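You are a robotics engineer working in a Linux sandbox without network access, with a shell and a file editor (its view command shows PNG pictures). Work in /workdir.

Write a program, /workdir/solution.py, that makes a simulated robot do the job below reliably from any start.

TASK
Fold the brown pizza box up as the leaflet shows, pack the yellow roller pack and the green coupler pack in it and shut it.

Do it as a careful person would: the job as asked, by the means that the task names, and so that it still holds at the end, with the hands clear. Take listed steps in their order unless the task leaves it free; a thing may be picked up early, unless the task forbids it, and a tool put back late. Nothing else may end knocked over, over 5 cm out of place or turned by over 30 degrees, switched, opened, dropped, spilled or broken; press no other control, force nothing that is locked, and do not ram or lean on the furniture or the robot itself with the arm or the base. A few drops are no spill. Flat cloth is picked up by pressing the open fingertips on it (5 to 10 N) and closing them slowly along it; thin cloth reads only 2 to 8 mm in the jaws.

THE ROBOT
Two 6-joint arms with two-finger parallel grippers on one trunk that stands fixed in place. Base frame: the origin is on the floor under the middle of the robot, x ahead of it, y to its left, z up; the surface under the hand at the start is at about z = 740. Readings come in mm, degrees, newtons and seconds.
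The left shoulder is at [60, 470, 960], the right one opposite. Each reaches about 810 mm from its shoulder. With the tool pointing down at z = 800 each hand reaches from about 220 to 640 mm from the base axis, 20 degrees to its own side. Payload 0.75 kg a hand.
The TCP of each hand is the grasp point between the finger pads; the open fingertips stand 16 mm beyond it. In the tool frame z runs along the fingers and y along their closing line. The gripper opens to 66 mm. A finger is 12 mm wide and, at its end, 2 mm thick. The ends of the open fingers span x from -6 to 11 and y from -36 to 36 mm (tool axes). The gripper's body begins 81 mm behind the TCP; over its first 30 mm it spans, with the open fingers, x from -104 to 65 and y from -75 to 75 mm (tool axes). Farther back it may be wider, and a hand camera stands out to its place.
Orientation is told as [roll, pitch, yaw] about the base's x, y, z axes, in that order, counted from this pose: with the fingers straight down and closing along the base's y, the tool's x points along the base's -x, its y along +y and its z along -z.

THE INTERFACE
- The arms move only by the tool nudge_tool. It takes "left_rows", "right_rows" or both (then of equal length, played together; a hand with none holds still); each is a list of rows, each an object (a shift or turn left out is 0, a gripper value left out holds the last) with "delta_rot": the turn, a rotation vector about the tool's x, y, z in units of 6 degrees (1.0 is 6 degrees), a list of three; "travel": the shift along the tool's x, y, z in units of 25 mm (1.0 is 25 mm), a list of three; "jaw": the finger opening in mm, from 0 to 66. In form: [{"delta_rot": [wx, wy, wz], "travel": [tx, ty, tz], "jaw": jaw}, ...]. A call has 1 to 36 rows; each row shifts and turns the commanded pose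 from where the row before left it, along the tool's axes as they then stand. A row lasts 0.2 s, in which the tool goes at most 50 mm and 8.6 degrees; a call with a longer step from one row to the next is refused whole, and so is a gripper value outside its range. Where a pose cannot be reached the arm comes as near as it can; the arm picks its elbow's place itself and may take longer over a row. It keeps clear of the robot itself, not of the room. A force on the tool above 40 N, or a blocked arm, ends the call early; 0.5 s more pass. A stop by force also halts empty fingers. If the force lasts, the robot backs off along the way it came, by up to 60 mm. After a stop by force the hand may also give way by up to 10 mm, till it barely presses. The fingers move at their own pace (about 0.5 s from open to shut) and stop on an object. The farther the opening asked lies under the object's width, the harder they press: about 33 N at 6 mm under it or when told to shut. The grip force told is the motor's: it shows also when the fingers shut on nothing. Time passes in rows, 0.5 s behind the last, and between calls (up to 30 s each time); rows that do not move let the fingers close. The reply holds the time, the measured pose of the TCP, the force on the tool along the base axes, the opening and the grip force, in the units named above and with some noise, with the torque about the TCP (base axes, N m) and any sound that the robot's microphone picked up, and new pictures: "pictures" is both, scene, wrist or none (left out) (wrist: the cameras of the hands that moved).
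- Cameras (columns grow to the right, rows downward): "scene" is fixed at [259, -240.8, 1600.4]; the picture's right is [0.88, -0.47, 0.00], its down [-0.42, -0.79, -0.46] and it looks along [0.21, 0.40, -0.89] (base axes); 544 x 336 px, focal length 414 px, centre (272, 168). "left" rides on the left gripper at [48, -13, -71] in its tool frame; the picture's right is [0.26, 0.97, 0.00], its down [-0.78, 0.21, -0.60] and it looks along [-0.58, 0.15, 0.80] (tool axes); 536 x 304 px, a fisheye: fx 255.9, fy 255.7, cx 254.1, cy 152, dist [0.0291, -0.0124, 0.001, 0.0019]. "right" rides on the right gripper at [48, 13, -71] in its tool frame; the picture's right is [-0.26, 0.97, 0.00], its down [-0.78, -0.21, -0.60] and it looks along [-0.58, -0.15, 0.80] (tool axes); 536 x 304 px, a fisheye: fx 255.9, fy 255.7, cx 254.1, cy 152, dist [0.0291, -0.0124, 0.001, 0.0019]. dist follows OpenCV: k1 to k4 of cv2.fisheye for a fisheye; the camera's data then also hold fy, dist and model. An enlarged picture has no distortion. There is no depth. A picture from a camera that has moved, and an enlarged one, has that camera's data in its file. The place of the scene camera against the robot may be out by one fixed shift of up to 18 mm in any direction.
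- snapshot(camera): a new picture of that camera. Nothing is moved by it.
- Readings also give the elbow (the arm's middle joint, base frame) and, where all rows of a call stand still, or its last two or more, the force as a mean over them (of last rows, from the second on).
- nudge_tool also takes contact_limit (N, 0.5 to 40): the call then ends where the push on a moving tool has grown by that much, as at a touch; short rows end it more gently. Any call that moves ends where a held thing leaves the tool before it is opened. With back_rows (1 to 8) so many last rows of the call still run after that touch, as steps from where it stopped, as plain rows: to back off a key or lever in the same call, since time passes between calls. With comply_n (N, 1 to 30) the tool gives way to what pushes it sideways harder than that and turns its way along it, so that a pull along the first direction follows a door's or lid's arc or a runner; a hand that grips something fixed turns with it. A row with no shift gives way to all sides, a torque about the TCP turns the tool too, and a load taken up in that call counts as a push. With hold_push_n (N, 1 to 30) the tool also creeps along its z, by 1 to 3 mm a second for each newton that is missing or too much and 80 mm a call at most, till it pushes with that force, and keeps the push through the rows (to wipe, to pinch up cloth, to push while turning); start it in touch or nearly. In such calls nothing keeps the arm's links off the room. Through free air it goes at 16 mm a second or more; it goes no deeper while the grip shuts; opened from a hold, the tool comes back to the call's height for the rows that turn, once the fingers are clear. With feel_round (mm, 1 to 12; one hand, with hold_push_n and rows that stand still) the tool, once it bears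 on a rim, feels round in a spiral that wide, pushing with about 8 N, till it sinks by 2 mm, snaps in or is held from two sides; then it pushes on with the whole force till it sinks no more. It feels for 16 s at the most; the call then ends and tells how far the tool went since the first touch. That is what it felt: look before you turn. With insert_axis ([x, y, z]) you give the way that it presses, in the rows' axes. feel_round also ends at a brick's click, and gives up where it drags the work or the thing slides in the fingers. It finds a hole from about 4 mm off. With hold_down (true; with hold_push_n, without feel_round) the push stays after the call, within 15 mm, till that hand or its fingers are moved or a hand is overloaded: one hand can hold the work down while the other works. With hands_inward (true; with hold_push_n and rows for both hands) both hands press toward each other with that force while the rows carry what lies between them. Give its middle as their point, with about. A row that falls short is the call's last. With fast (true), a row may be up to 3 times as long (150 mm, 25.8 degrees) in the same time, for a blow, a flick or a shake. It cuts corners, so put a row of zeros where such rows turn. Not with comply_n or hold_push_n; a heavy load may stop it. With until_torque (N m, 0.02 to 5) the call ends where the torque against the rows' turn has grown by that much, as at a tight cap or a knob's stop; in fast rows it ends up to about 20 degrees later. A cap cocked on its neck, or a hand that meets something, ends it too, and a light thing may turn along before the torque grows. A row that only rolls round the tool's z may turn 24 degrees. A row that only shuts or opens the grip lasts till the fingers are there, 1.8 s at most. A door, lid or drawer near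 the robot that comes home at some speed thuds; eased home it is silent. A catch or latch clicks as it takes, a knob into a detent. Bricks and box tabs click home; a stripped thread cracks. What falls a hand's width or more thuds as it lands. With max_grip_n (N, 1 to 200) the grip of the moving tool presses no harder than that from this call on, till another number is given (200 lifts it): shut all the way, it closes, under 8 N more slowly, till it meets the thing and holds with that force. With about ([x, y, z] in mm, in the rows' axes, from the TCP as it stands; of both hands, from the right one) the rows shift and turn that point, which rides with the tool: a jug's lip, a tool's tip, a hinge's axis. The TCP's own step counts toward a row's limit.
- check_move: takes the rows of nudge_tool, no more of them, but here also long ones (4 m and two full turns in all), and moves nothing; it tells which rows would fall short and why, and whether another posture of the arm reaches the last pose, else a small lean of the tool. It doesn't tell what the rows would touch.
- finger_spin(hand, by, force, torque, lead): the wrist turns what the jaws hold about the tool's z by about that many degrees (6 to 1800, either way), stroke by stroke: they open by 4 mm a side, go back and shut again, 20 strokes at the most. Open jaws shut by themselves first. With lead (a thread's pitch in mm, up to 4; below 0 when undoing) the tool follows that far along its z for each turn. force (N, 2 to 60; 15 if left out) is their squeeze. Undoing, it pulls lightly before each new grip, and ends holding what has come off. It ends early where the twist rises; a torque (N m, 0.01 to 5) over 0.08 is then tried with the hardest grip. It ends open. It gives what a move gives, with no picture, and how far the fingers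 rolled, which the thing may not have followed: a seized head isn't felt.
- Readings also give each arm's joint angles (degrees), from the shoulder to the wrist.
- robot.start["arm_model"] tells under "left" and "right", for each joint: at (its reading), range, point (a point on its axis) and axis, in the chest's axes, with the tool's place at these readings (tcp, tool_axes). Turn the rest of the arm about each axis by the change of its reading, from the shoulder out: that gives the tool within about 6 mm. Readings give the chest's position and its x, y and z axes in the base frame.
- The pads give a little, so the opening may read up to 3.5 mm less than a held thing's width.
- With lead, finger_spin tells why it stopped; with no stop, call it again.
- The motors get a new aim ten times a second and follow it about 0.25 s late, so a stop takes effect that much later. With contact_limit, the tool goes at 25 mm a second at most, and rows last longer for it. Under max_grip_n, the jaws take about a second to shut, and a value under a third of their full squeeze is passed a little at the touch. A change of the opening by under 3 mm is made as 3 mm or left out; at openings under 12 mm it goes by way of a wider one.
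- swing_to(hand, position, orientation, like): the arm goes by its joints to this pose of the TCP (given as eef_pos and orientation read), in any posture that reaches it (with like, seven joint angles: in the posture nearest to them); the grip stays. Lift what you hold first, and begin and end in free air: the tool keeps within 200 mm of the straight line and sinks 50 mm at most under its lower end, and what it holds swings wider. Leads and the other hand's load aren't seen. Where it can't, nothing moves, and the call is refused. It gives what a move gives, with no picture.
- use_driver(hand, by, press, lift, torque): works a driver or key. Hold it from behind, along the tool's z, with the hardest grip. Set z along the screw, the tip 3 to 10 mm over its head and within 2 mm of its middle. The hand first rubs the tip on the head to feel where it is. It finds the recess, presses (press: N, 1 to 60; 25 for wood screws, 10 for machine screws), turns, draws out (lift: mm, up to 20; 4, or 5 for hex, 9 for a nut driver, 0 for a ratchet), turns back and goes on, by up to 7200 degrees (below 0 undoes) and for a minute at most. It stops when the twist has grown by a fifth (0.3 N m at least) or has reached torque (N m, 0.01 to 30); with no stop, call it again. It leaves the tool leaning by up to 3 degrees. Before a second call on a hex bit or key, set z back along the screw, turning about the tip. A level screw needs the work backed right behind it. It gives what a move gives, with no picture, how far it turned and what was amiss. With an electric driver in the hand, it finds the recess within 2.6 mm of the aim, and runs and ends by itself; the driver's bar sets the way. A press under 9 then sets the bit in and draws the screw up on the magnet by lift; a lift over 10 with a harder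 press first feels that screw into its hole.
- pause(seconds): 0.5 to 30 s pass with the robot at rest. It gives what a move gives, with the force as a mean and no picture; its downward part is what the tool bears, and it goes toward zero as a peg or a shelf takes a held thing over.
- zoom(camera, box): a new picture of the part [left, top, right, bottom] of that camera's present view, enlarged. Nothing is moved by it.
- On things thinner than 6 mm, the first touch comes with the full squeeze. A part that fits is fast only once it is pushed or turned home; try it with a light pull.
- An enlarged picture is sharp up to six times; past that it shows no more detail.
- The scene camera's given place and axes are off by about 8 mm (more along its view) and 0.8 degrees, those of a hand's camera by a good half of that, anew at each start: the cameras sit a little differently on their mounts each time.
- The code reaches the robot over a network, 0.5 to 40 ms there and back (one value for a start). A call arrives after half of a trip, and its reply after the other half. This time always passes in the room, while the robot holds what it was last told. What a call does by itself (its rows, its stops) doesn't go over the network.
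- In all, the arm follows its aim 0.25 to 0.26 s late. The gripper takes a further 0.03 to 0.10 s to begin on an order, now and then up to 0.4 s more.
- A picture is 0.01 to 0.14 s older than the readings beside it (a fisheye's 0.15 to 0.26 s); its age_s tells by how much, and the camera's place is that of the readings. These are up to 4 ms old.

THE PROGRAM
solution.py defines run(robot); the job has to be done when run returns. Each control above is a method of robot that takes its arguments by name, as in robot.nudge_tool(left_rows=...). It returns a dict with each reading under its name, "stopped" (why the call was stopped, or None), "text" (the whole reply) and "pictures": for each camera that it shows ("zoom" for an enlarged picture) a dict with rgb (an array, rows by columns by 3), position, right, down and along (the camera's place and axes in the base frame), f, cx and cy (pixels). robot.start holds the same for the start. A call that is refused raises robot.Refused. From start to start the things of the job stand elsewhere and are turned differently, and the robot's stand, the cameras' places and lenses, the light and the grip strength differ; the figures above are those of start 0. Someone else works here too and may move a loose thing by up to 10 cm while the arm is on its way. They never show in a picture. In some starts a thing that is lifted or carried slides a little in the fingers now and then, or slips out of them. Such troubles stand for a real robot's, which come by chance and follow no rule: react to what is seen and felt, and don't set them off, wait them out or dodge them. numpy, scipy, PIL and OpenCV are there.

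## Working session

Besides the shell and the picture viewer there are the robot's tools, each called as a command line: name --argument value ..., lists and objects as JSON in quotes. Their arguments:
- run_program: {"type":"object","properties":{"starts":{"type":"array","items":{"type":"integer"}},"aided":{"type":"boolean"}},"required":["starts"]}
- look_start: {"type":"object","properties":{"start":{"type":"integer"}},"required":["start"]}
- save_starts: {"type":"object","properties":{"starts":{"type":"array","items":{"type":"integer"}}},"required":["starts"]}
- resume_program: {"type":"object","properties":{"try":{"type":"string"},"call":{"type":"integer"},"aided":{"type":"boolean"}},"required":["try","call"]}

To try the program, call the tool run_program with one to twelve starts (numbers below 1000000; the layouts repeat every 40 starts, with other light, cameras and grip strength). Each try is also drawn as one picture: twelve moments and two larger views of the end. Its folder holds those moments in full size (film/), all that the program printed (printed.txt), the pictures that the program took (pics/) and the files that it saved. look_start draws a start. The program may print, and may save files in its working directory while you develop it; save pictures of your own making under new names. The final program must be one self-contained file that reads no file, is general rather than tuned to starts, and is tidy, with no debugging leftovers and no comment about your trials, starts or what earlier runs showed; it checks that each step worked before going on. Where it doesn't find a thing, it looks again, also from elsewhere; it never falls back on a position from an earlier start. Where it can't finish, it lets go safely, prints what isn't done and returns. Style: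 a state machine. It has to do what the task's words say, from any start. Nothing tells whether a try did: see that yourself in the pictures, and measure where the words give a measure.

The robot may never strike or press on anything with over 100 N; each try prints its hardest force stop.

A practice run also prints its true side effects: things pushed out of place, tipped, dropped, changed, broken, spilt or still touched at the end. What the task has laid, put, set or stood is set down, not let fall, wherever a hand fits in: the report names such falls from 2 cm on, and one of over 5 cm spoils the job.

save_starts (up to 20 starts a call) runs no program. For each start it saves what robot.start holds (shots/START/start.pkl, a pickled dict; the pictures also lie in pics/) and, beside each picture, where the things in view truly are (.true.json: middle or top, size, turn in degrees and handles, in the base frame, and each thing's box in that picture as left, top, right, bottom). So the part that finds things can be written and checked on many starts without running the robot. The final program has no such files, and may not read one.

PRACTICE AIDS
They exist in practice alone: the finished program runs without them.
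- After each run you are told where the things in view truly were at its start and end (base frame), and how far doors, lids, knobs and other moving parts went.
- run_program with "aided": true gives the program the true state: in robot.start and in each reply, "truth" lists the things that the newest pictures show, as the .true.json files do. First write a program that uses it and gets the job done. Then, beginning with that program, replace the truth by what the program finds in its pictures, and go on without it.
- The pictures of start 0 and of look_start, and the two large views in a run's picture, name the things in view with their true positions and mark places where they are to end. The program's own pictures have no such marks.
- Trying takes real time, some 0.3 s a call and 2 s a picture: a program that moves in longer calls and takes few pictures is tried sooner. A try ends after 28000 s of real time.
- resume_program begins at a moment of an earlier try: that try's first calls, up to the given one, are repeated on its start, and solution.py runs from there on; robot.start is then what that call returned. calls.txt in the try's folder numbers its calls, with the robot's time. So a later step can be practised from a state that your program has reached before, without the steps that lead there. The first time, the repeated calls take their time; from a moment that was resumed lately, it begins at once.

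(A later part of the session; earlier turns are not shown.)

run_program --starts '[14,1,7,33,22,3,9,12]' --aided true

```text
start 14: the program ran to its end; ended at 1578 s after 946 calls; force stops 0; side effects: none; picture: runs/091_start14/film.png
truly, at the start (base frame, mm): brown pizza box middle [393.0, 133.0, 741.0], turned 35.0 degrees; yellow roller pack middle [335.0, -184.0, 757.0], turned -66.0 degrees; brown pizza box inside top [392.0, 134.0, 743.0], turned 35.0 degrees; green coupler pack middle [436.0, -138.0, 757.0], turned -66.0 degrees; small plywood board middle [385.0, -161.0, 744.0], turned -66.0 degrees; brown pizza box left front ear middle [359.0, -23.0, 741.0], turned to -0.0 degrees (shut 90.0, open 0.0); brown pizza box back wall middle [331.0, 221.0, 741.0], turned to -0.0 degrees (shut 90.0, open 0.0); brown pizza box left side middle [297.0, 65.0, 741.0], turned to 0.0 degrees (shut 90.0, open 0.0); brown pizza box left back ear middle [235.0, 153.0, 741.0], turned to 0.0 degrees (shut 90.0, open 0.0); brown pizza box inner wall middle [490.0, -4.0, 741.0], turned to -0.0 degrees (shut 90.0, open 0.0); brown pizza box wall top middle [473.0, 20.0, 741.0], turned to -0.0 degrees (shut 90.0, open 0.0); brown pizza box front wall middle [455.0, 44.0, 741.0], turned to -0.0 degrees (shut 90.0, open 0.0); brown pizza box lid middle [272.0, 306.0, 741.0], turned to -0.0 degrees (shut 90.0, open 0.0); brown pizza box right side middle [490.0, 201.0, 741.0], turned to -0.0 degrees (shut 90.0, open 0.0); brown pizza box left lid wing middle [182.0, 247.0, 741.0], turned to 0.0 degrees (shut 90.0, open 0.0); brown pizza box right back ear middle [428.0, 289.0, 741.0], turned to 0.0 degrees (shut 90.0, open 0.0)
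truly, at the end (base frame, mm): brown pizza box middle [319.0, 40.0, 741.0], turned 0.0 degrees; small plywood board middle [387.0, -172.0, 744.0], turned -70.0 degrees; brown pizza box wall top middle [319.0, -38.0, 795.0], turned to 82.7 degrees (shut 90.0, open 0.0); cross coupler middle [545.0, -335.0, 753.0], turned -45.0 degrees; brown pizza box front wall middle [319.0, -41.0, 768.0], turned to 89.5 degrees (shut 90.0, open 0.0); brown pizza box inner wall middle [319.0, -34.0, 769.0], turned to 96.5 degrees (shut 90.0, open 0.0); brown pizza box lid flap middle [319.0, -30.0, 767.0], turned to 85.6 degrees (shut 90.0, open 0.0); teal gear motor middle [545.0, -436.0, 758.0], turned -90.0 degrees; nylon spacer middle [640.0, -330.0, 758.0], turned -90.0 degrees; nylon spacer middle [640.0, -360.0, 758.0], turned -90.0 degrees
truly, parts that move: brown pizza box left front ear turns from 90 (shut) to 0 (open) degrees: -0 at the start, -26.1 to 148 on the way, 89.6 at the end; brown pizza box back wall turns from 90 (shut) to 0 (open) degrees: -0 at the start, -6.9 to 90.5 on the way, 87.7 at the end; brown pizza box left side turns from 90 (shut) to 0 (open) degrees: 0 at the start, 0 to 145.7 on the way, 89.6 at the end; brown pizza box left back ear turns from 90 (shut) to 0 (open) degrees: 0 at the start, -26.1 to 148.8 on the way, 89.7 at the end; brown pizza box inner wall turns from 90 (shut) to 0 (open) degrees: -0 at the start, -0 to 110.2 on the way, 96.5 at the end; brown pizza box wall top turns from 90 (shut) to 0 (open) degrees: -0 at the start, -0.2 to 97.2 on the way, 82.7 at the end; brown pizza box front wall turns from 90 (shut) to 0 (open) degrees: -0 at the start, -0 to 91.1 on the way, 89.5 at the end; brown pizza box lid turns from 90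 (shut) to 0 (open) degrees: -0 at the start, -0.8 to 94.2 on the way, 94.2 at the end
While folding the lid's wings and flap: the jaws missed the flap
The box is folded, packed and shut.

start 1: the program ran to its end; ended at 1282 s after 748 calls; force stops 0; side effects: none; picture: runs/091_start1/film.png
truly, at the start (base frame, mm): brown pizza box middle [364.0, 103.0, 741.0], turned 28.0 degrees; yellow roller pack middle [415.0, -206.0, 757.0], turned 90.0 degrees; brown pizza box inside top [363.0, 104.0, 743.0], turned 28.0 degrees; green coupler pack middle [305.0, -206.0, 757.0], turned 90.0 degrees; brown pizza box back wall middle [313.0, 198.0, 741.0], turned to -0.0 degrees (shut 90.0, open 0.0); brown pizza box right back ear middle [418.0, 253.0, 741.0], turned to 0.0 degrees (shut 90.0, open 0.0); brown pizza box right side middle [468.0, 158.0, 741.0], turned to -0.0 degrees (shut 90.0, open 0.0); brown pizza box lid middle [265.0, 289.0, 741.0], turned to -0.0 degrees (shut 90.0, open 0.0); brown pizza box right lid wing middle [358.0, 343.0, 741.0], turned to 0.0 degrees (shut 90.0, open 0.0); brown pizza box left back ear middle [209.0, 142.0, 741.0], turned to 0.0 degrees (shut 90.0, open 0.0); brown pizza box front wall middle [415.0, 7.0, 741.0], turned to -0.0 degrees (shut 90.0, open 0.0); brown pizza box left side middle [259.0, 47.0, 741.0], turned to 0.0 degrees (shut 90.0, open 0.0); brown pizza box right front ear middle [518.0, 63.0, 741.0], turned to -0.0 degrees (shut 90.0, open 0.0); brown pizza box wall top middle [429.0, -19.0, 741.0], turned to -0.0 degrees (shut 90.0, open 0.0); small plywood board middle [360.0, -206.0, 744.0], turned 90.0 degrees; brown pizza box left lid wing middle [168.0, 242.0, 741.0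], turned to 0.0 degrees (shut 90.0, open 0.0)
truly, at the end (base frame, mm): brown pizza box middle [392.0, 75.0, 741.0], turned 2.0 degrees; yellow roller pack middle [415.0, -206.0, 757.0], turned 90.0 degrees; brown pizza box inside top [392.0, 77.0, 743.0], turned 2.0 degrees; green coupler pack middle [305.0, -206.0, 757.0], turned 90.0 degrees; small plywood board middle [360.0, -206.0, 744.0], turned 90.0 degrees; cross coupler middle [545.0, -385.0, 753.0], turned -45.0 degrees; brown pizza box lid flap middle [382.0, 361.0, 830.0], turned to 1.2 degrees (shut 90.0, open 0.0); brown pizza box wall top middle [395.0, -3.0, 795.0], turned to 89.9 degrees (shut 90.0, open 0.0); brown pizza box front wall middle [395.0, -7.0, 768.0], turned to 89.5 degrees (shut 90.0, open 0.0); brown pizza box left front ear middle [332.0, -5.0, 768.0], turned to 89.6 degrees (shut 90.0, open 0.0); brown pizza box inner wall middle [395.0, 0.0, 768.0], turned to 89.4 degrees (shut 90.0, open 0.0); teal gear motor middle [545.0, -486.0, 758.0], turned -90.0 degrees; brown pizza box right front ear middle [456.0, -1.0, 767.0], turned to 89.6 degrees (shut 90.0, open 0.0); nylon spacer middle [640.0, -380.0, 758.0], turned -90.0 degrees; nylon spacer middle [640.0, -410.0, 758.0], turned -90.0 degrees; brass thumb nut middle [640.0, -440.0, 754.0], turned -90.0 degrees
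truly, parts that move: brown pizza box back wall turns from 90 (shut) to 0 (open) degrees: -0 at the start, -1.6 to 2.2 on the way, 1.6 at the end; brown pizza box right back ear turns from 90 (shut) to 0 (open) degrees: 0 at the start, -73.8 to 148.9 on the way, 85.8 at the end; brown pizza box right side turns from 90 (shut) to 0 (open) degrees: -0 at the start, -0 to 159.6 on the way, 91.1 at the end; brown pizza box lid turns from 90 (shut) to 0 (open) degrees: -0 at the start, -1.9 to 72.5 on the way, 28 at the end; brown pizza box right lid wing turns from 90 (shut) to 0 (open) degrees: 0 at the start, 0 to 0.3 on the way, 0.2 at the end; brown pizza box left back ear turns from 90 (shut) to 0 (open) degrees: 0 at the start, -33.1 to 139 on the way, 80 at the end; brown pizza box front wall turns from 90 (shut) to 0 (open) degrees: -0 at the start, -0 to 90.5 on the way, 89.5 at the end; brown pizza box left side turns from 90 (shut) to 0 (open) degrees: 0 at the start, 0 to 148.2 on the way, 89.2 at the end
Not done: folding the lid's wings and flap, packing the packs, shutting the lid

start 7: the program ran to its end; ended at 1593 s after 938 calls; force stops 0; side effects: none; picture: runs/091_start7/film.png
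truly, at the start (base frame, mm): brown pizza box middle [351.0, 43.0, 741.0], turned 4.0 degrees; yellow roller pack middle [298.0, -282.0, 757.0], turned -107.0 degrees; brown pizza box inside top [351.0, 45.0, 743.0], turned 4.0 degrees; green coupler pack middle [403.0, -314.0, 757.0], turned -107.0 degrees; brown pizza box left side middle [233.0, 35.0, 741.0], turned to 0.0 degrees (shut 90.0, open 0.0); small plywood board middle [350.0, -298.0, 744.0], turned -107.0 degrees; brown pizza box left back ear middle [225.0, 142.0, 741.0], turned to 0.0 degrees (shut 90.0, open 0.0); brown pizza box left front ear middle [241.0, -73.0, 741.0], turned to -0.0 degrees (shut 90.0, open 0.0); brown pizza box back wall middle [343.0, 151.0, 741.0], turned to -0.0 degrees (shut 90.0, open 0.0); brown pizza box front wall middle [359.0, -65.0, 741.0], turned to -0.0 degrees (shut 90.0, open 0.0); brown pizza box wall top middle [361.0, -94.0, 741.0], turned to -0.0 degrees (shut 90.0, open 0.0); cross coupler middle [495.0, -485.0, 753.0], turned -45.0 degrees; brown pizza box inner wall middle [363.0, -124.0, 741.0], turned to -0.0 degrees (shut 90.0, open 0.0); brown pizza box right side middle [469.0, 52.0, 741.0], turned to 0.0 degrees (shut 90.0, open 0.0); brown pizza box right back ear middle [461.0, 159.0, 741.0], turned to 0.0 degrees (shut 90.0, open 0.0); brown pizza box right front ear middle [477.0, -55.0, 741.0], turned to -0.0 degrees (shut 90.0, open 0.0)
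truly, at the end (base frame, mm): brown pizza box middle [316.0, 41.0, 741.0], turned -1.0 degrees; yellow roller pack middle [284.0, 49.0, 751.0], turned -93.0 degrees; brown pizza box inside top [316.0, 43.0, 743.0], turned -1.0 degrees; green coupler pack middle [349.0, 49.0, 751.0], turned -90.0 degrees; small plywood board middle [352.0, -298.0, 744.0], turned -107.0 degrees; brown pizza box wall top middle [315.0, -37.0, 795.0], turned to 81.9 degrees (shut 90.0, open 0.0); brown pizza box right back ear middle [379.0, 119.0, 768.0], turned to 89.5 degrees (shut 90.0, open 0.0); brown pizza box back wall middle [317.0, 124.0, 768.0], turned to 87.8 degrees (shut 90.0, open 0.0); brown pizza box front wall middle [315.0, -41.0, 768.0], turned to 89.5 degrees (shut 90.0, open 0.0); brown pizza box inner wall middle [315.0, -34.0, 769.0], turned to 97.3 degrees (shut 90.0, open 0.0); brown pizza box lid flap middle [315.0, -29.0, 767.0], turned to 85.6 degrees (shut 90.0, open 0.0); brown pizza box lid middle [316.0, 48.0, 792.0], turned to 94.2 degrees (shut 90.0, open 0.0); brown pizza box left back ear middle [255.0, 120.0, 768.0], turned to 89.7 degrees (shut 90.0, open 0.0); cross coupler middle [495.0, -485.0, 753.0], turned -45.0 degrees; brown pizza box right lid wing middle [402.0, 44.0, 771.0], turned to 94.4 degrees (shut 90.0, open 0.0); brown pizza box right side middle [408.0, 40.0, 768.0], turned to 89.6 degrees (shut 90.0, open 0.0)
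truly, parts that move: brown pizza box left side turns from 90 (shut) to 0 (open) degrees: 0 at the start, 0 to 151.1 on the way, 89.6 at the end; brown pizza box left back ear turns from 90 (shut) to 0 (open) degrees: 0 at the start, -45.3 to 146.7 on the way, 89.7 at the end; brown pizza box left front ear turns from 90 (shut) to 0 (open) degrees: -0 at the start, -45.3 to 147.9 on the way, 89.6 at the end; brown pizza box back wall turns from 90 (shut) to 0 (open) degrees: -0 at the start, -4.8 to 90.5 on the way, 87.8 at the end; brown pizza box front wall turns from 90 (shut) to 0 (open) degrees: -0 at the start, -0 to 90.6 on the way, 89.5 at the end; brown pizza box wall top turns from 90 (shut) to 0 (open) degrees: -0 at the start, -0 to 97.4 on the way, 81.9 at the end; brown pizza box inner wall turns from 90 (shut) to 0 (open) degrees: -0 at the start, -0.7 to 99.6 on the way, 97.3 at the end; brown pizza box right side turns from 90 (shut) to 0 (open) degrees: 0 at the start, 0 to 159.4 on the way, 89.6 at the end
The box is folded, packed and shut.

start 33: the program ran to its end; ended at 1339 s after 770 calls; force stops 0; side effects: none; picture: runs/091_start33/film.png
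truly, at the start (base frame, mm): brown pizza box middle [460.0, 126.0, 741.0], turned 3.0 degrees; yellow roller pack middle [367.0, -291.0, 757.0], turned 5.0 degrees; brown pizza box inside top [459.0, 127.0, 743.0], turned 3.0 degrees; green coupler pack middle [357.0, -182.0, 757.0], turned 5.0 degrees; cross coupler middle [595.0, -385.0, 753.0], turned -45.0 degrees; small plywood board middle [362.0, -236.0, 744.0], turned 5.0 degrees; teal gear motor middle [595.0, -486.0, 758.0], turned -90.0 degrees; nylon spacer middle [690.0, -380.0, 758.0], turned -90.0 degrees; nylon spacer middle [690.0, -410.0, 758.0], turned -90.0 degrees; brass thumb nut middle [690.0, -440.0, 754.0], turned -90.0 degrees; pin rack middle [690.0, -425.0, 747.0], turned -90.0 degrees; brown pizza box left side middle [342.0, 120.0, 741.0], turned to 0.0 degrees (shut 90.0, open 0.0); brass thumb nut middle [690.0, -470.0, 754.0], turned -90.0 degrees; brown pizza box left front ear middle [347.0, 13.0, 741.0], turned to -0.0 degrees (shut 90.0, open 0.0); brown pizza box inner wall middle [467.0, -42.0, 741.0], turned to -0.0 degrees (shut 90.0, open 0.0); roller post middle [765.0, -358.0, 760.0], turned -90.0 degrees
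truly, at the end (base frame, mm): brown pizza box middle [348.0, 46.0, 741.0], turned 0.0 degrees; yellow roller pack middle [367.0, -291.0, 757.0], turned 5.0 degrees; brown pizza box inside top [348.0, 48.0, 743.0], turned 0.0 degrees; green coupler pack middle [357.0, -182.0, 757.0], turned 5.0 degrees; small plywood board middle [362.0, -236.0, 744.0], turned 5.0 degrees; brown pizza box wall top middle [347.0, -32.0, 795.0], turned to 81.0 degrees (shut 90.0, open 0.0); brown pizza box front wall middle [347.0, -35.0, 768.0], turned to 89.5 degrees (shut 90.0, open 0.0); brown pizza box lid flap middle [350.0, 332.0, 834.0], turned to 1.2 degrees (shut 90.0, open 0.0); brown pizza box inner wall middle [347.0, -28.0, 769.0], turned to 98.1 degrees (shut 90.0, open 0.0); brown pizza box right front ear middle [410.0, -33.0, 768.0], turned to 89.6 degrees (shut 90.0, open 0.0); brown pizza box left front ear middle [285.0, -32.0, 769.0], turned to 89.6 degrees (shut 90.0, open 0.0); cross coupler middle [595.0, -385.0, 753.0], turned -45.0 degrees; teal gear motor middle [595.0, -486.0, 758.0], turned -90.0 degrees; brown pizza box right side middle [440.0, 46.0, 768.0], turned to 89.5 degrees (shut 90.0, open 0.0); brown pizza box left side middle [256.0, 47.0, 768.0], turned to 88.8 degrees (shut 90.0, open 0.0); nylon spacer middle [690.0, -380.0, 758.0], turned -90.0 degrees
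truly, parts that move: brown pizza box left side turns from 90 (shut) to 0 (open) degrees: 0 at the start, 0 to 147.7 on the way, 88.8 at the end; brown pizza box left front ear turns from 90 (shut) to 0 (open) degrees: -0 at the start, -31.2 to 147.9 on the way, 89.6 at the end; brown pizza box inner wall turns from 90 (shut) to 0 (open) degrees: -0 at the start, -0.1 to 108.9 on the way, 98.1 at the end; brown pizza box lid flap turns from 90 (shut) to 0 (open) degrees: 0 at the start, 0 to 3 on the way, 1.2 at the end; brown pizza box left lid wing turns from 90 (shut) to 0 (open) degrees: 0 at the start, 0 to 0.2 on the way, 0.2 at the end; brown pizza box wall top turns from 90 (shut) to 0 (open) degrees: -0 at the start, -0.1 to 97.4 on the way, 81 at the end; brown pizza box front wall turns from 90 (shut) to 0 (open) degrees: -0 at the start, -0.1 to 90.6 on the way, 89.5 at the end; brown pizza box lid turns from 90 (shut) to 0 (open) degrees: 0 at the start, -0.7 to 67.6 on the way, 24.7 at the end
Not done: folding the lid's wings and flap, packing the packs, shutting the lid

start 22: the program ran to its end; ended at 1541 s after 902 calls; force stops 0; side effects: none; picture: runs/091_start22/film.png
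truly, at the start (base frame, mm): brown pizza box middle [437.0, 95.0, 742.0], turned -1.0 degrees; yellow roller pack middle [302.0, -224.0, 757.0], turned -89.0 degrees; brown pizza box inside top [437.0, 97.0, 743.0], turned -1.0 degrees; green coupler pack middle [412.0, -221.0, 757.0], turned -89.0 degrees; small plywood board middle [357.0, -222.0, 744.0], turned -89.0 degrees; brown pizza box inner wall middle [433.0, -73.0, 742.0], turned to 0.0 degrees (shut 90.0, open 0.0); brown pizza box wall top middle [434.0, -43.0, 742.0], turned to 0.0 degrees (shut 90.0, open 0.0); brown pizza box front wall middle [434.0, -13.0, 742.0], turned to -0.0 degrees (shut 90.0, open 0.0); brown pizza box left front ear middle [316.0, -10.0, 742.0], turned to 0.0 degrees (shut 90.0, open 0.0); brown pizza box left side middle [319.0, 97.0, 742.0], turned to 0.0 degrees (shut 90.0, open 0.0); brown pizza box right front ear middle [552.0, -15.0, 742.0], turned to -0.0 degrees (shut 90.0, open 0.0); brown pizza box left back ear middle [321.0, 205.0, 742.0], turned to -0.0 degrees (shut 90.0, open 0.0); cross coupler middle [545.0, -385.0, 753.0], turned -45.0 degrees; brown pizza box back wall middle [439.0, 203.0, 742.0], turned to 0.1 degrees (shut 90.0, open 0.0); box leaflet middle [709.0, -28.0, 873.0], turned -96.0 degrees; brown pizza box left lid wing middle [334.0, 312.0, 742.0], turned to -0.0 degrees (shut 90.0, open 0.0)
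truly, at the end (base frame, mm): brown pizza box middle [345.0, 74.0, 741.0], turned -8.0 degrees; yellow roller pack middle [302.0, -224.0, 757.0], turned -89.0 degrees; brown pizza box inside top [345.0, 76.0, 743.0], turned -8.0 degrees; green coupler pack middle [412.0, -221.0, 757.0], turned -89.0 degrees; brown pizza box lid flap middle [386.0, 352.0, 847.0], turned to 1.3 degrees (shut 90.0, open 0.0); small plywood board middle [357.0, -222.0, 744.0], turned -89.0 degrees; brown pizza box lid middle [374.0, 270.0, 794.0], turned to 19.7 degrees (shut 90.0, open 0.0); brown pizza box left lid wing middle [268.0, 289.0, 796.0], turned to 0.1 degrees (shut 90.0, open 0.0); brown pizza box right lid wing middle [481.0, 257.0, 796.0], turned to 0.4 degrees (shut 90.0, open 0.0); cross coupler middle [545.0, -385.0, 753.0], turned -45.0 degrees; brown pizza box left back ear middle [295.0, 163.0, 768.0], turned to 85.1 degrees (shut 90.0, open 0.0); brown pizza box right back ear middle [419.0, 146.0, 769.0], turned to 82.9 degrees (shut 90.0, open 0.0); brown pizza box back wall middle [361.0, 181.0, 747.0], turned to 12.7 degrees (shut 90.0, open 0.0); brown pizza box wall top middle [334.0, -3.0, 795.0], turned to 82.3 degrees (shut 90.0, open 0.0); brown pizza box right front ear middle [396.0, -13.0, 769.0], turned to 89.6 degrees (shut 90.0, open 0.0); brown pizza box front wall middle [333.0, -7.0, 768.0], turned to 89.5 degrees (shut 90.0, open 0.0)
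truly, parts that move: brown pizza box inner wall turns from 90 (shut) to 0 (open) degrees: 0 at the start, 0 to 99.3 on the way, 96.9 at the end; brown pizza box wall top turns from 90 (shut) to 0 (open) degrees: 0 at the start, -0.1 to 97.8 on the way, 82.3 at the end; brown pizza box front wall turns from 90 (shut) to 0 (open) degrees: -0 at the start, -0.1 to 90.6 on the way, 89.5 at the end; brown pizza box left front ear turns from 90 (shut) to 0 (open) degrees: 0 at the start, -75.3 to 148.6 on the way, 89.6 at the end; brown pizza box left side turns from 90 (shut) to 0 (open) degrees: 0 at the start, 0 to 160.1 on the way, 89.9 at the end; brown pizza box right front ear turns from 90 (shut) to 0 (open) degrees: -0 at the start, -73.3 to 147.8 on the way, 89.6 at the end; brown pizza box left back ear turns from 90 (shut) to 0 (open) degrees: -0 at the start, -75.3 to 147.3 on the way, 85.1 at the end; brown pizza box back wall turns from 90 (shut) to 0 (open) degrees: 0.1 at the start, -1.6 to 13.2 on the way, 12.7 at the end
Not done: folding the lid's wings and flap, packing the packs, shutting the lid

start 3: the program ran to its end; ended at 1380 s after 814 calls; force stops 0; side effects: none; picture: runs/091_start3/film.png
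truly, at the start (base frame, mm): brown pizza box middle [411.0, 91.0, 741.0], turned 18.0 degrees; yellow roller pack middle [291.0, -223.0, 757.0], turned -97.0 degrees; brown pizza box inside top [411.0, 92.0, 743.0], turned 18.0 degrees; green coupler pack middle [400.0, -237.0, 757.0], turned -97.0 degrees; small plywood board middle [345.0, -230.0, 744.0], turned -97.0 degrees; brown pizza box left side middle [298.0, 55.0, 741.0], turned to 0.0 degrees (shut 90.0, open 0.0); cross coupler middle [545.0, -385.0, 753.0], turned -45.0 degrees; brown pizza box left back ear middle [266.0, 157.0, 741.0], turned to 0.0 degrees (shut 90.0, open 0.0); brown pizza box back wall middle [378.0, 194.0, 741.0], turned to -0.0 degrees (shut 90.0, open 0.0); brown pizza box left front ear middle [331.0, -48.0, 741.0], turned to -0.0 degrees (shut 90.0, open 0.0); brown pizza box front wall middle [444.0, -12.0, 741.0], turned to -0.0 degrees (shut 90.0, open 0.0); brown pizza box wall top middle [453.0, -41.0, 741.0], turned to -0.0 degrees (shut 90.0, open 0.0); nylon spacer middle [640.0, -380.0, 758.0], turned -90.0 degrees; brown pizza box inner wall middle [462.0, -69.0, 741.0], turned to -0.0 degrees (shut 90.0, open 0.0); brown pizza box right side middle [524.0, 127.0, 741.0], turned to 0.0 degrees (shut 90.0, open 0.0); brown pizza box left lid wing middle [243.0, 262.0, 741.0], turned to 0.0 degrees (shut 90.0, open 0.0)
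truly, at the end (base frame, mm): brown pizza box middle [383.0, 2.0, 741.0], turned 1.0 degrees; small plywood board middle [345.0, -230.0, 744.0], turned -97.0 degrees; brown pizza box wall top middle [384.0, -77.0, 795.0], turned to 81.0 degrees (shut 90.0, open 0.0); brown pizza box front wall middle [384.0, -80.0, 768.0], turned to 89.5 degrees (shut 90.0, open 0.0); brown pizza box inner wall middle [384.0, -73.0, 769.0], turned to 98.1 degrees (shut 90.0, open 0.0); brown pizza box lid flap middle [384.0, -69.0, 766.0], turned to 85.1 degrees (shut 90.0, open 0.0); cross coupler middle [545.0, -385.0, 753.0], turned -45.0 degrees; brown pizza box lid middle [383.0, 9.0, 791.0], turned to 94.7 degrees (shut 90.0, open 0.0); brown pizza box left side middle [291.0, 0.0, 768.0], turned to 89.7 degrees (shut 90.0, open 0.0); brown pizza box left lid wing middle [296.0, 5.0, 771.0], turned to 92.2 degrees (shut 90.0, open 0.0); teal gear motor middle [545.0, -486.0, 758.0], turned -90.0 degrees; brown pizza box right side middle [474.0, 3.0, 768.0], turned to 89.7 degrees (shut 90.0, open 0.0); brown pizza box right lid wing middle [470.0, 8.0, 771.0], turned to 90.0 degrees (shut 90.0, open 0.0); nylon spacer middle [640.0, -380.0, 758.0], turned -90.0 degrees; nylon spacer middle [640.0, -410.0, 758.0], turned -90.0 degrees; pin rack middle [640.0, -425.0, 747.0], turned -90.0 degrees
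truly, parts that move: brown pizza box left side turns from 90 (shut) to 0 (open) degrees: 0 at the start, 0 to 156 on the way, 89.7 at the end; brown pizza box left back ear turns from 90 (shut) to 0 (open) degrees: 0 at the start, -62.1 to 147.1 on the way, 89.5 at the end; brown pizza box back wall turns from 90 (shut) to 0 (open) degrees: -0 at the start, -1.6 to 90.5 on the way, 87.8 at the end; brown pizza box left front ear turns from 90 (shut) to 0 (open) degrees: -0 at the start, -62.1 to 148.2 on the way, 89.6 at the end; brown pizza box front wall turns from 90 (shut) to 0 (open) degrees: -0 at the start, -0 to 90.5 on the way, 89.5 at the end; brown pizza box wall top turns from 90 (shut) to 0 (open) degrees: -0 at the start, -0.2 to 97.4 on the way, 81 at the end; brown pizza box inner wall turns from 90 (shut) to 0 (open) degrees: -0 at the start, -0 to 110.1 on the way, 98.1 at the end; brown pizza box right side turns from 90 (shut) to 0 (open) degrees: 0 at the start, 0 to 156.8 on the way, 89.7 at the end
The box is folded, packed and shut.

start 9: the program ran to its end; ended at 1484 s after 919 calls; force stops 0; side effects: none; picture: runs/091_start9/film.png
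truly, at the start (base frame, mm): brown pizza box middle [339.0, 105.0, 741.0], turned 18.0 degrees; yellow roller pack middle [308.0, -193.0, 757.0], turned -106.0 degrees; brown pizza box inside top [338.0, 106.0, 743.0], turned 18.0 degrees; green coupler pack middle [413.0, -224.0, 757.0], turned -106.0 degrees; small plywood board middle [360.0, -208.0, 744.0], turned -106.0 degrees; brown pizza box inner wall middle [390.0, -55.0, 741.0], turned to -0.0 degrees (shut 90.0, open 0.0); brown pizza box back wall middle [306.0, 208.0, 741.0], turned to -0.0 degrees (shut 90.0, open 0.0); brown pizza box left side middle [226.0, 69.0, 741.0], turned to 0.0 degrees (shut 90.0, open 0.0); brown pizza box front wall middle [372.0, 2.0, 741.0], turned to -0.0 degrees (shut 90.0, open 0.0); brown pizza box right side middle [451.0, 141.0, 741.0], turned to 0.0 degrees (shut 90.0, open 0.0); brown pizza box wall top middle [381.0, -27.0, 741.0], turned to -0.0 degrees (shut 90.0, open 0.0); brown pizza box left back ear middle [193.0, 171.0, 741.0], turned to 0.0 degrees (shut 90.0, open 0.0); brown pizza box left front ear middle [259.0, -34.0, 741.0], turned to -0.0 degrees (shut 90.0, open 0.0); brown pizza box right back ear middle [418.0, 243.0, 741.0], turned to 0.0 degrees (shut 90.0, open 0.0); brown pizza box right front ear middle [484.0, 38.0, 741.0], turned to -0.0 degrees (shut 90.0, open 0.0); box leaflet middle [623.0, -41.0, 873.0], turned -86.0 degrees
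truly, at the end (base frame, mm): small plywood board middle [360.0, -208.0, 744.0], turned -106.0 degrees; cross coupler middle [495.0, -385.0, 753.0], turned -45.0 degrees; teal gear motor middle [495.0, -486.0, 758.0], turned -90.0 degrees; nylon spacer middle [590.0, -380.0, 758.0], turned -90.0 degrees; nylon spacer middle [590.0, -410.0, 758.0], turned -90.0 degrees; brown pizza box wall top middle [343.0, -33.0, 795.0], turned to 82.5 degrees (shut 90.0, open 0.0); brass thumb nut middle [590.0, -440.0, 754.0], turned -90.0 degrees; pin rack middle [590.0, -425.0, 747.0], turned -90.0 degrees; brown pizza box front wall middle [343.0, -37.0, 768.0], turned to 89.5 degrees (shut 90.0, open 0.0); brass thumb nut middle [590.0, -470.0, 754.0], turned -90.0 degrees; brown pizza box inner wall middle [343.0, -30.0, 769.0], turned to 96.7 degrees (shut 90.0, open 0.0); brown pizza box lid flap middle [343.0, -25.0, 766.0], turned to 85.1 degrees (shut 90.0, open 0.0); roller post middle [665.0, -358.0, 760.0], turned -90.0 degrees; roller post middle [665.0, -406.0, 760.0], turned -90.0 degrees; box leaflet middle [624.0, -41.0, 873.0], turned -86.0 degrees; roller post middle [665.0, -454.0, 760.0], turned -90.0 degrees
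truly, parts that move: brown pizza box inner wall turns from 90 (shut) to 0 (open) degrees: -0 at the start, -0 to 109.9 on the way, 96.7 at the end; brown pizza box back wall turns from 90 (shut) to 0 (open) degrees: -0 at the start, -7.5 to 90.5 on the way, 87.8 at the end; brown pizza box left side turns from 90 (shut) to 0 (open) degrees: 0 at the start, 0 to 155.7 on the way, 89.7 at the end; brown pizza box front wall turns from 90 (shut) to 0 (open) degrees: -0 at the start, -0 to 90.5 on the way, 89.5 at the end; brown pizza box right side turns from 90 (shut) to 0 (open) degrees: 0 at the start, 0 to 159.3 on the way, 90 at the end; brown pizza box wall top turns from 90 (shut) to 0 (open) degrees: -0 at the start, -0 to 97.3 on the way, 82.5 at the end; brown pizza box left back ear turns from 90 (shut) to 0 (open) degrees: 0 at the start, -61 to 146.8 on the way, 89.5 at the end; brown pizza box left front ear turns from 90 (shut) to 0 (open) degrees: -0 at the start, -61 to 147.2 on the way, 89.6 at the end
While folding the lid's wings and flap: the jaws missed the flap
The box is folded, packed and shut.

start 12: the program ran to its end; ended at 1298 s after 744 calls; force stops 0; side effects: none; picture: runs/091_start12/film.png
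truly, at the start (base frame, mm): brown pizza box middle [462.0, -4.0, 741.0], turned -2.0 degrees; yellow roller pack middle [428.0, -255.0, 757.0], turned -96.0 degrees; brown pizza box inside top [462.0, -2.0, 743.0], turned -2.0 degrees; green coupler pack middle [538.0, -267.0, 757.0], turned -96.0 degrees; brown pizza box left back ear middle [348.0, 108.0, 741.0], turned to 0.0 degrees (shut 90.0, open 0.0); brown pizza box left side middle [344.0, 0.0, 741.0], turned to 0.0 degrees (shut 90.0, open 0.0); brown pizza box left lid wing middle [362.0, 214.0, 741.0], turned to 0.0 degrees (shut 90.0, open 0.0); brown pizza box back wall middle [466.0, 105.0, 741.0], turned to -0.0 degrees (shut 90.0, open 0.0); brown pizza box lid middle [469.0, 207.0, 741.0], turned to 0.0 degrees (shut 90.0, open 0.0); brown pizza box left front ear middle [341.0, -107.0, 741.0], turned to -0.0 degrees (shut 90.0, open 0.0); brown pizza box front wall middle [459.0, -112.0, 741.0], turned to -0.0 degrees (shut 90.0, open 0.0); small plywood board middle [483.0, -261.0, 744.0], turned -96.0 degrees; brown pizza box right back ear middle [584.0, 100.0, 741.0], turned to 0.0 degrees (shut 90.0, open 0.0); brown pizza box lid flap middle [473.0, 306.0, 741.0], turned to 0.0 degrees (shut 90.0, open 0.0); brown pizza box inner wall middle [457.0, -171.0, 741.0], turned to -0.0 degrees (shut 90.0, open 0.0); brown pizza box right side middle [581.0, -8.0, 741.0], turned to 0.0 degrees (shut 90.0, open 0.0)
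truly, at the end (base frame, mm): brown pizza box middle [363.0, 55.0, 741.0], turned 1.0 degrees; yellow roller pack middle [428.0, -255.0, 757.0], turned -96.0 degrees; brown pizza box inside top [363.0, 57.0, 743.0], turned 1.0 degrees; green coupler pack middle [538.0, -267.0, 757.0], turned -96.0 degrees; brown pizza box lid flap middle [358.0, 330.0, 854.0], turned to 1.2 degrees (shut 90.0, open 0.0); small plywood board middle [483.0, -261.0, 744.0], turned -96.0 degrees; brown pizza box wall top middle [364.0, -24.0, 794.0], turned to 94.8 degrees (shut 90.0, open 0.0); brown pizza box left front ear middle [302.0, -25.0, 768.0], turned to 89.6 degrees (shut 90.0, open 0.0); brown pizza box front wall middle [364.0, -27.0, 768.0], turned to 89.5 degrees (shut 90.0, open 0.0); brown pizza box inner wall middle [364.0, -20.0, 768.0], turned to 84.4 degrees (shut 90.0, open 0.0); brown pizza box right front ear middle [427.0, -22.0, 768.0], turned to 89.6 degrees (shut 90.0, open 0.0); brown pizza box left lid wing middle [252.0, 251.0, 798.0], turned to 0.1 degrees (shut 90.0, open 0.0); brown pizza box lid middle [359.0, 251.0, 796.0], turned to 26.1 degrees (shut 90.0, open 0.0); brown pizza box left side middle [271.0, 53.0, 768.0], turned to 89.8 degrees (shut 90.0, open 0.0); cross coupler middle [595.0, -485.0, 753.0], turned -45.0 degrees; brown pizza box right side middle [454.0, 57.0, 768.0], turned to 89.8 degrees (shut 90.0, open 0.0)
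truly, parts that move: brown pizza box left back ear turns from 90 (shut) to 0 (open) degrees: 0 at the start, -65.5 to 147 on the way, 84.8 at the end; brown pizza box left side turns from 90 (shut) to 0 (open) degrees: 0 at the start, 0 to 157 on the way, 89.8 at the end; brown pizza box left lid wing turns from 90 (shut) to 0 (open) degrees: 0 at the start, 0 to 0.1 on the way, 0.1 at the end; brown pizza box back wall turns from 90 (shut) to 0 (open) degrees: -0 at the start, -1.2 to 11 on the way, 10 at the end; brown pizza box lid turns from 90 (shut) to 0 (open) degrees: 0 at the start, -0.2 to 73.2 on the way, 26.1 at the end; brown pizza box left front ear turns from 90 (shut) to 0 (open) degrees: -0 at the start, -65.6 to 145.5 on the way, 89.6 at the end; brown pizza box front wall turns from 90 (shut) to 0 (open) degrees: -0 at the start, -0.1 to 90.6 on the way, 89.5 at the end; brown pizza box right back ear turns from 90 (shut) to 0 (open) degrees: 0 at the start, -43.5 to 143.2 on the way, 82.7 at the end
Not done: folding the lid's wings and flap, packing the packs, shutting the lid
```

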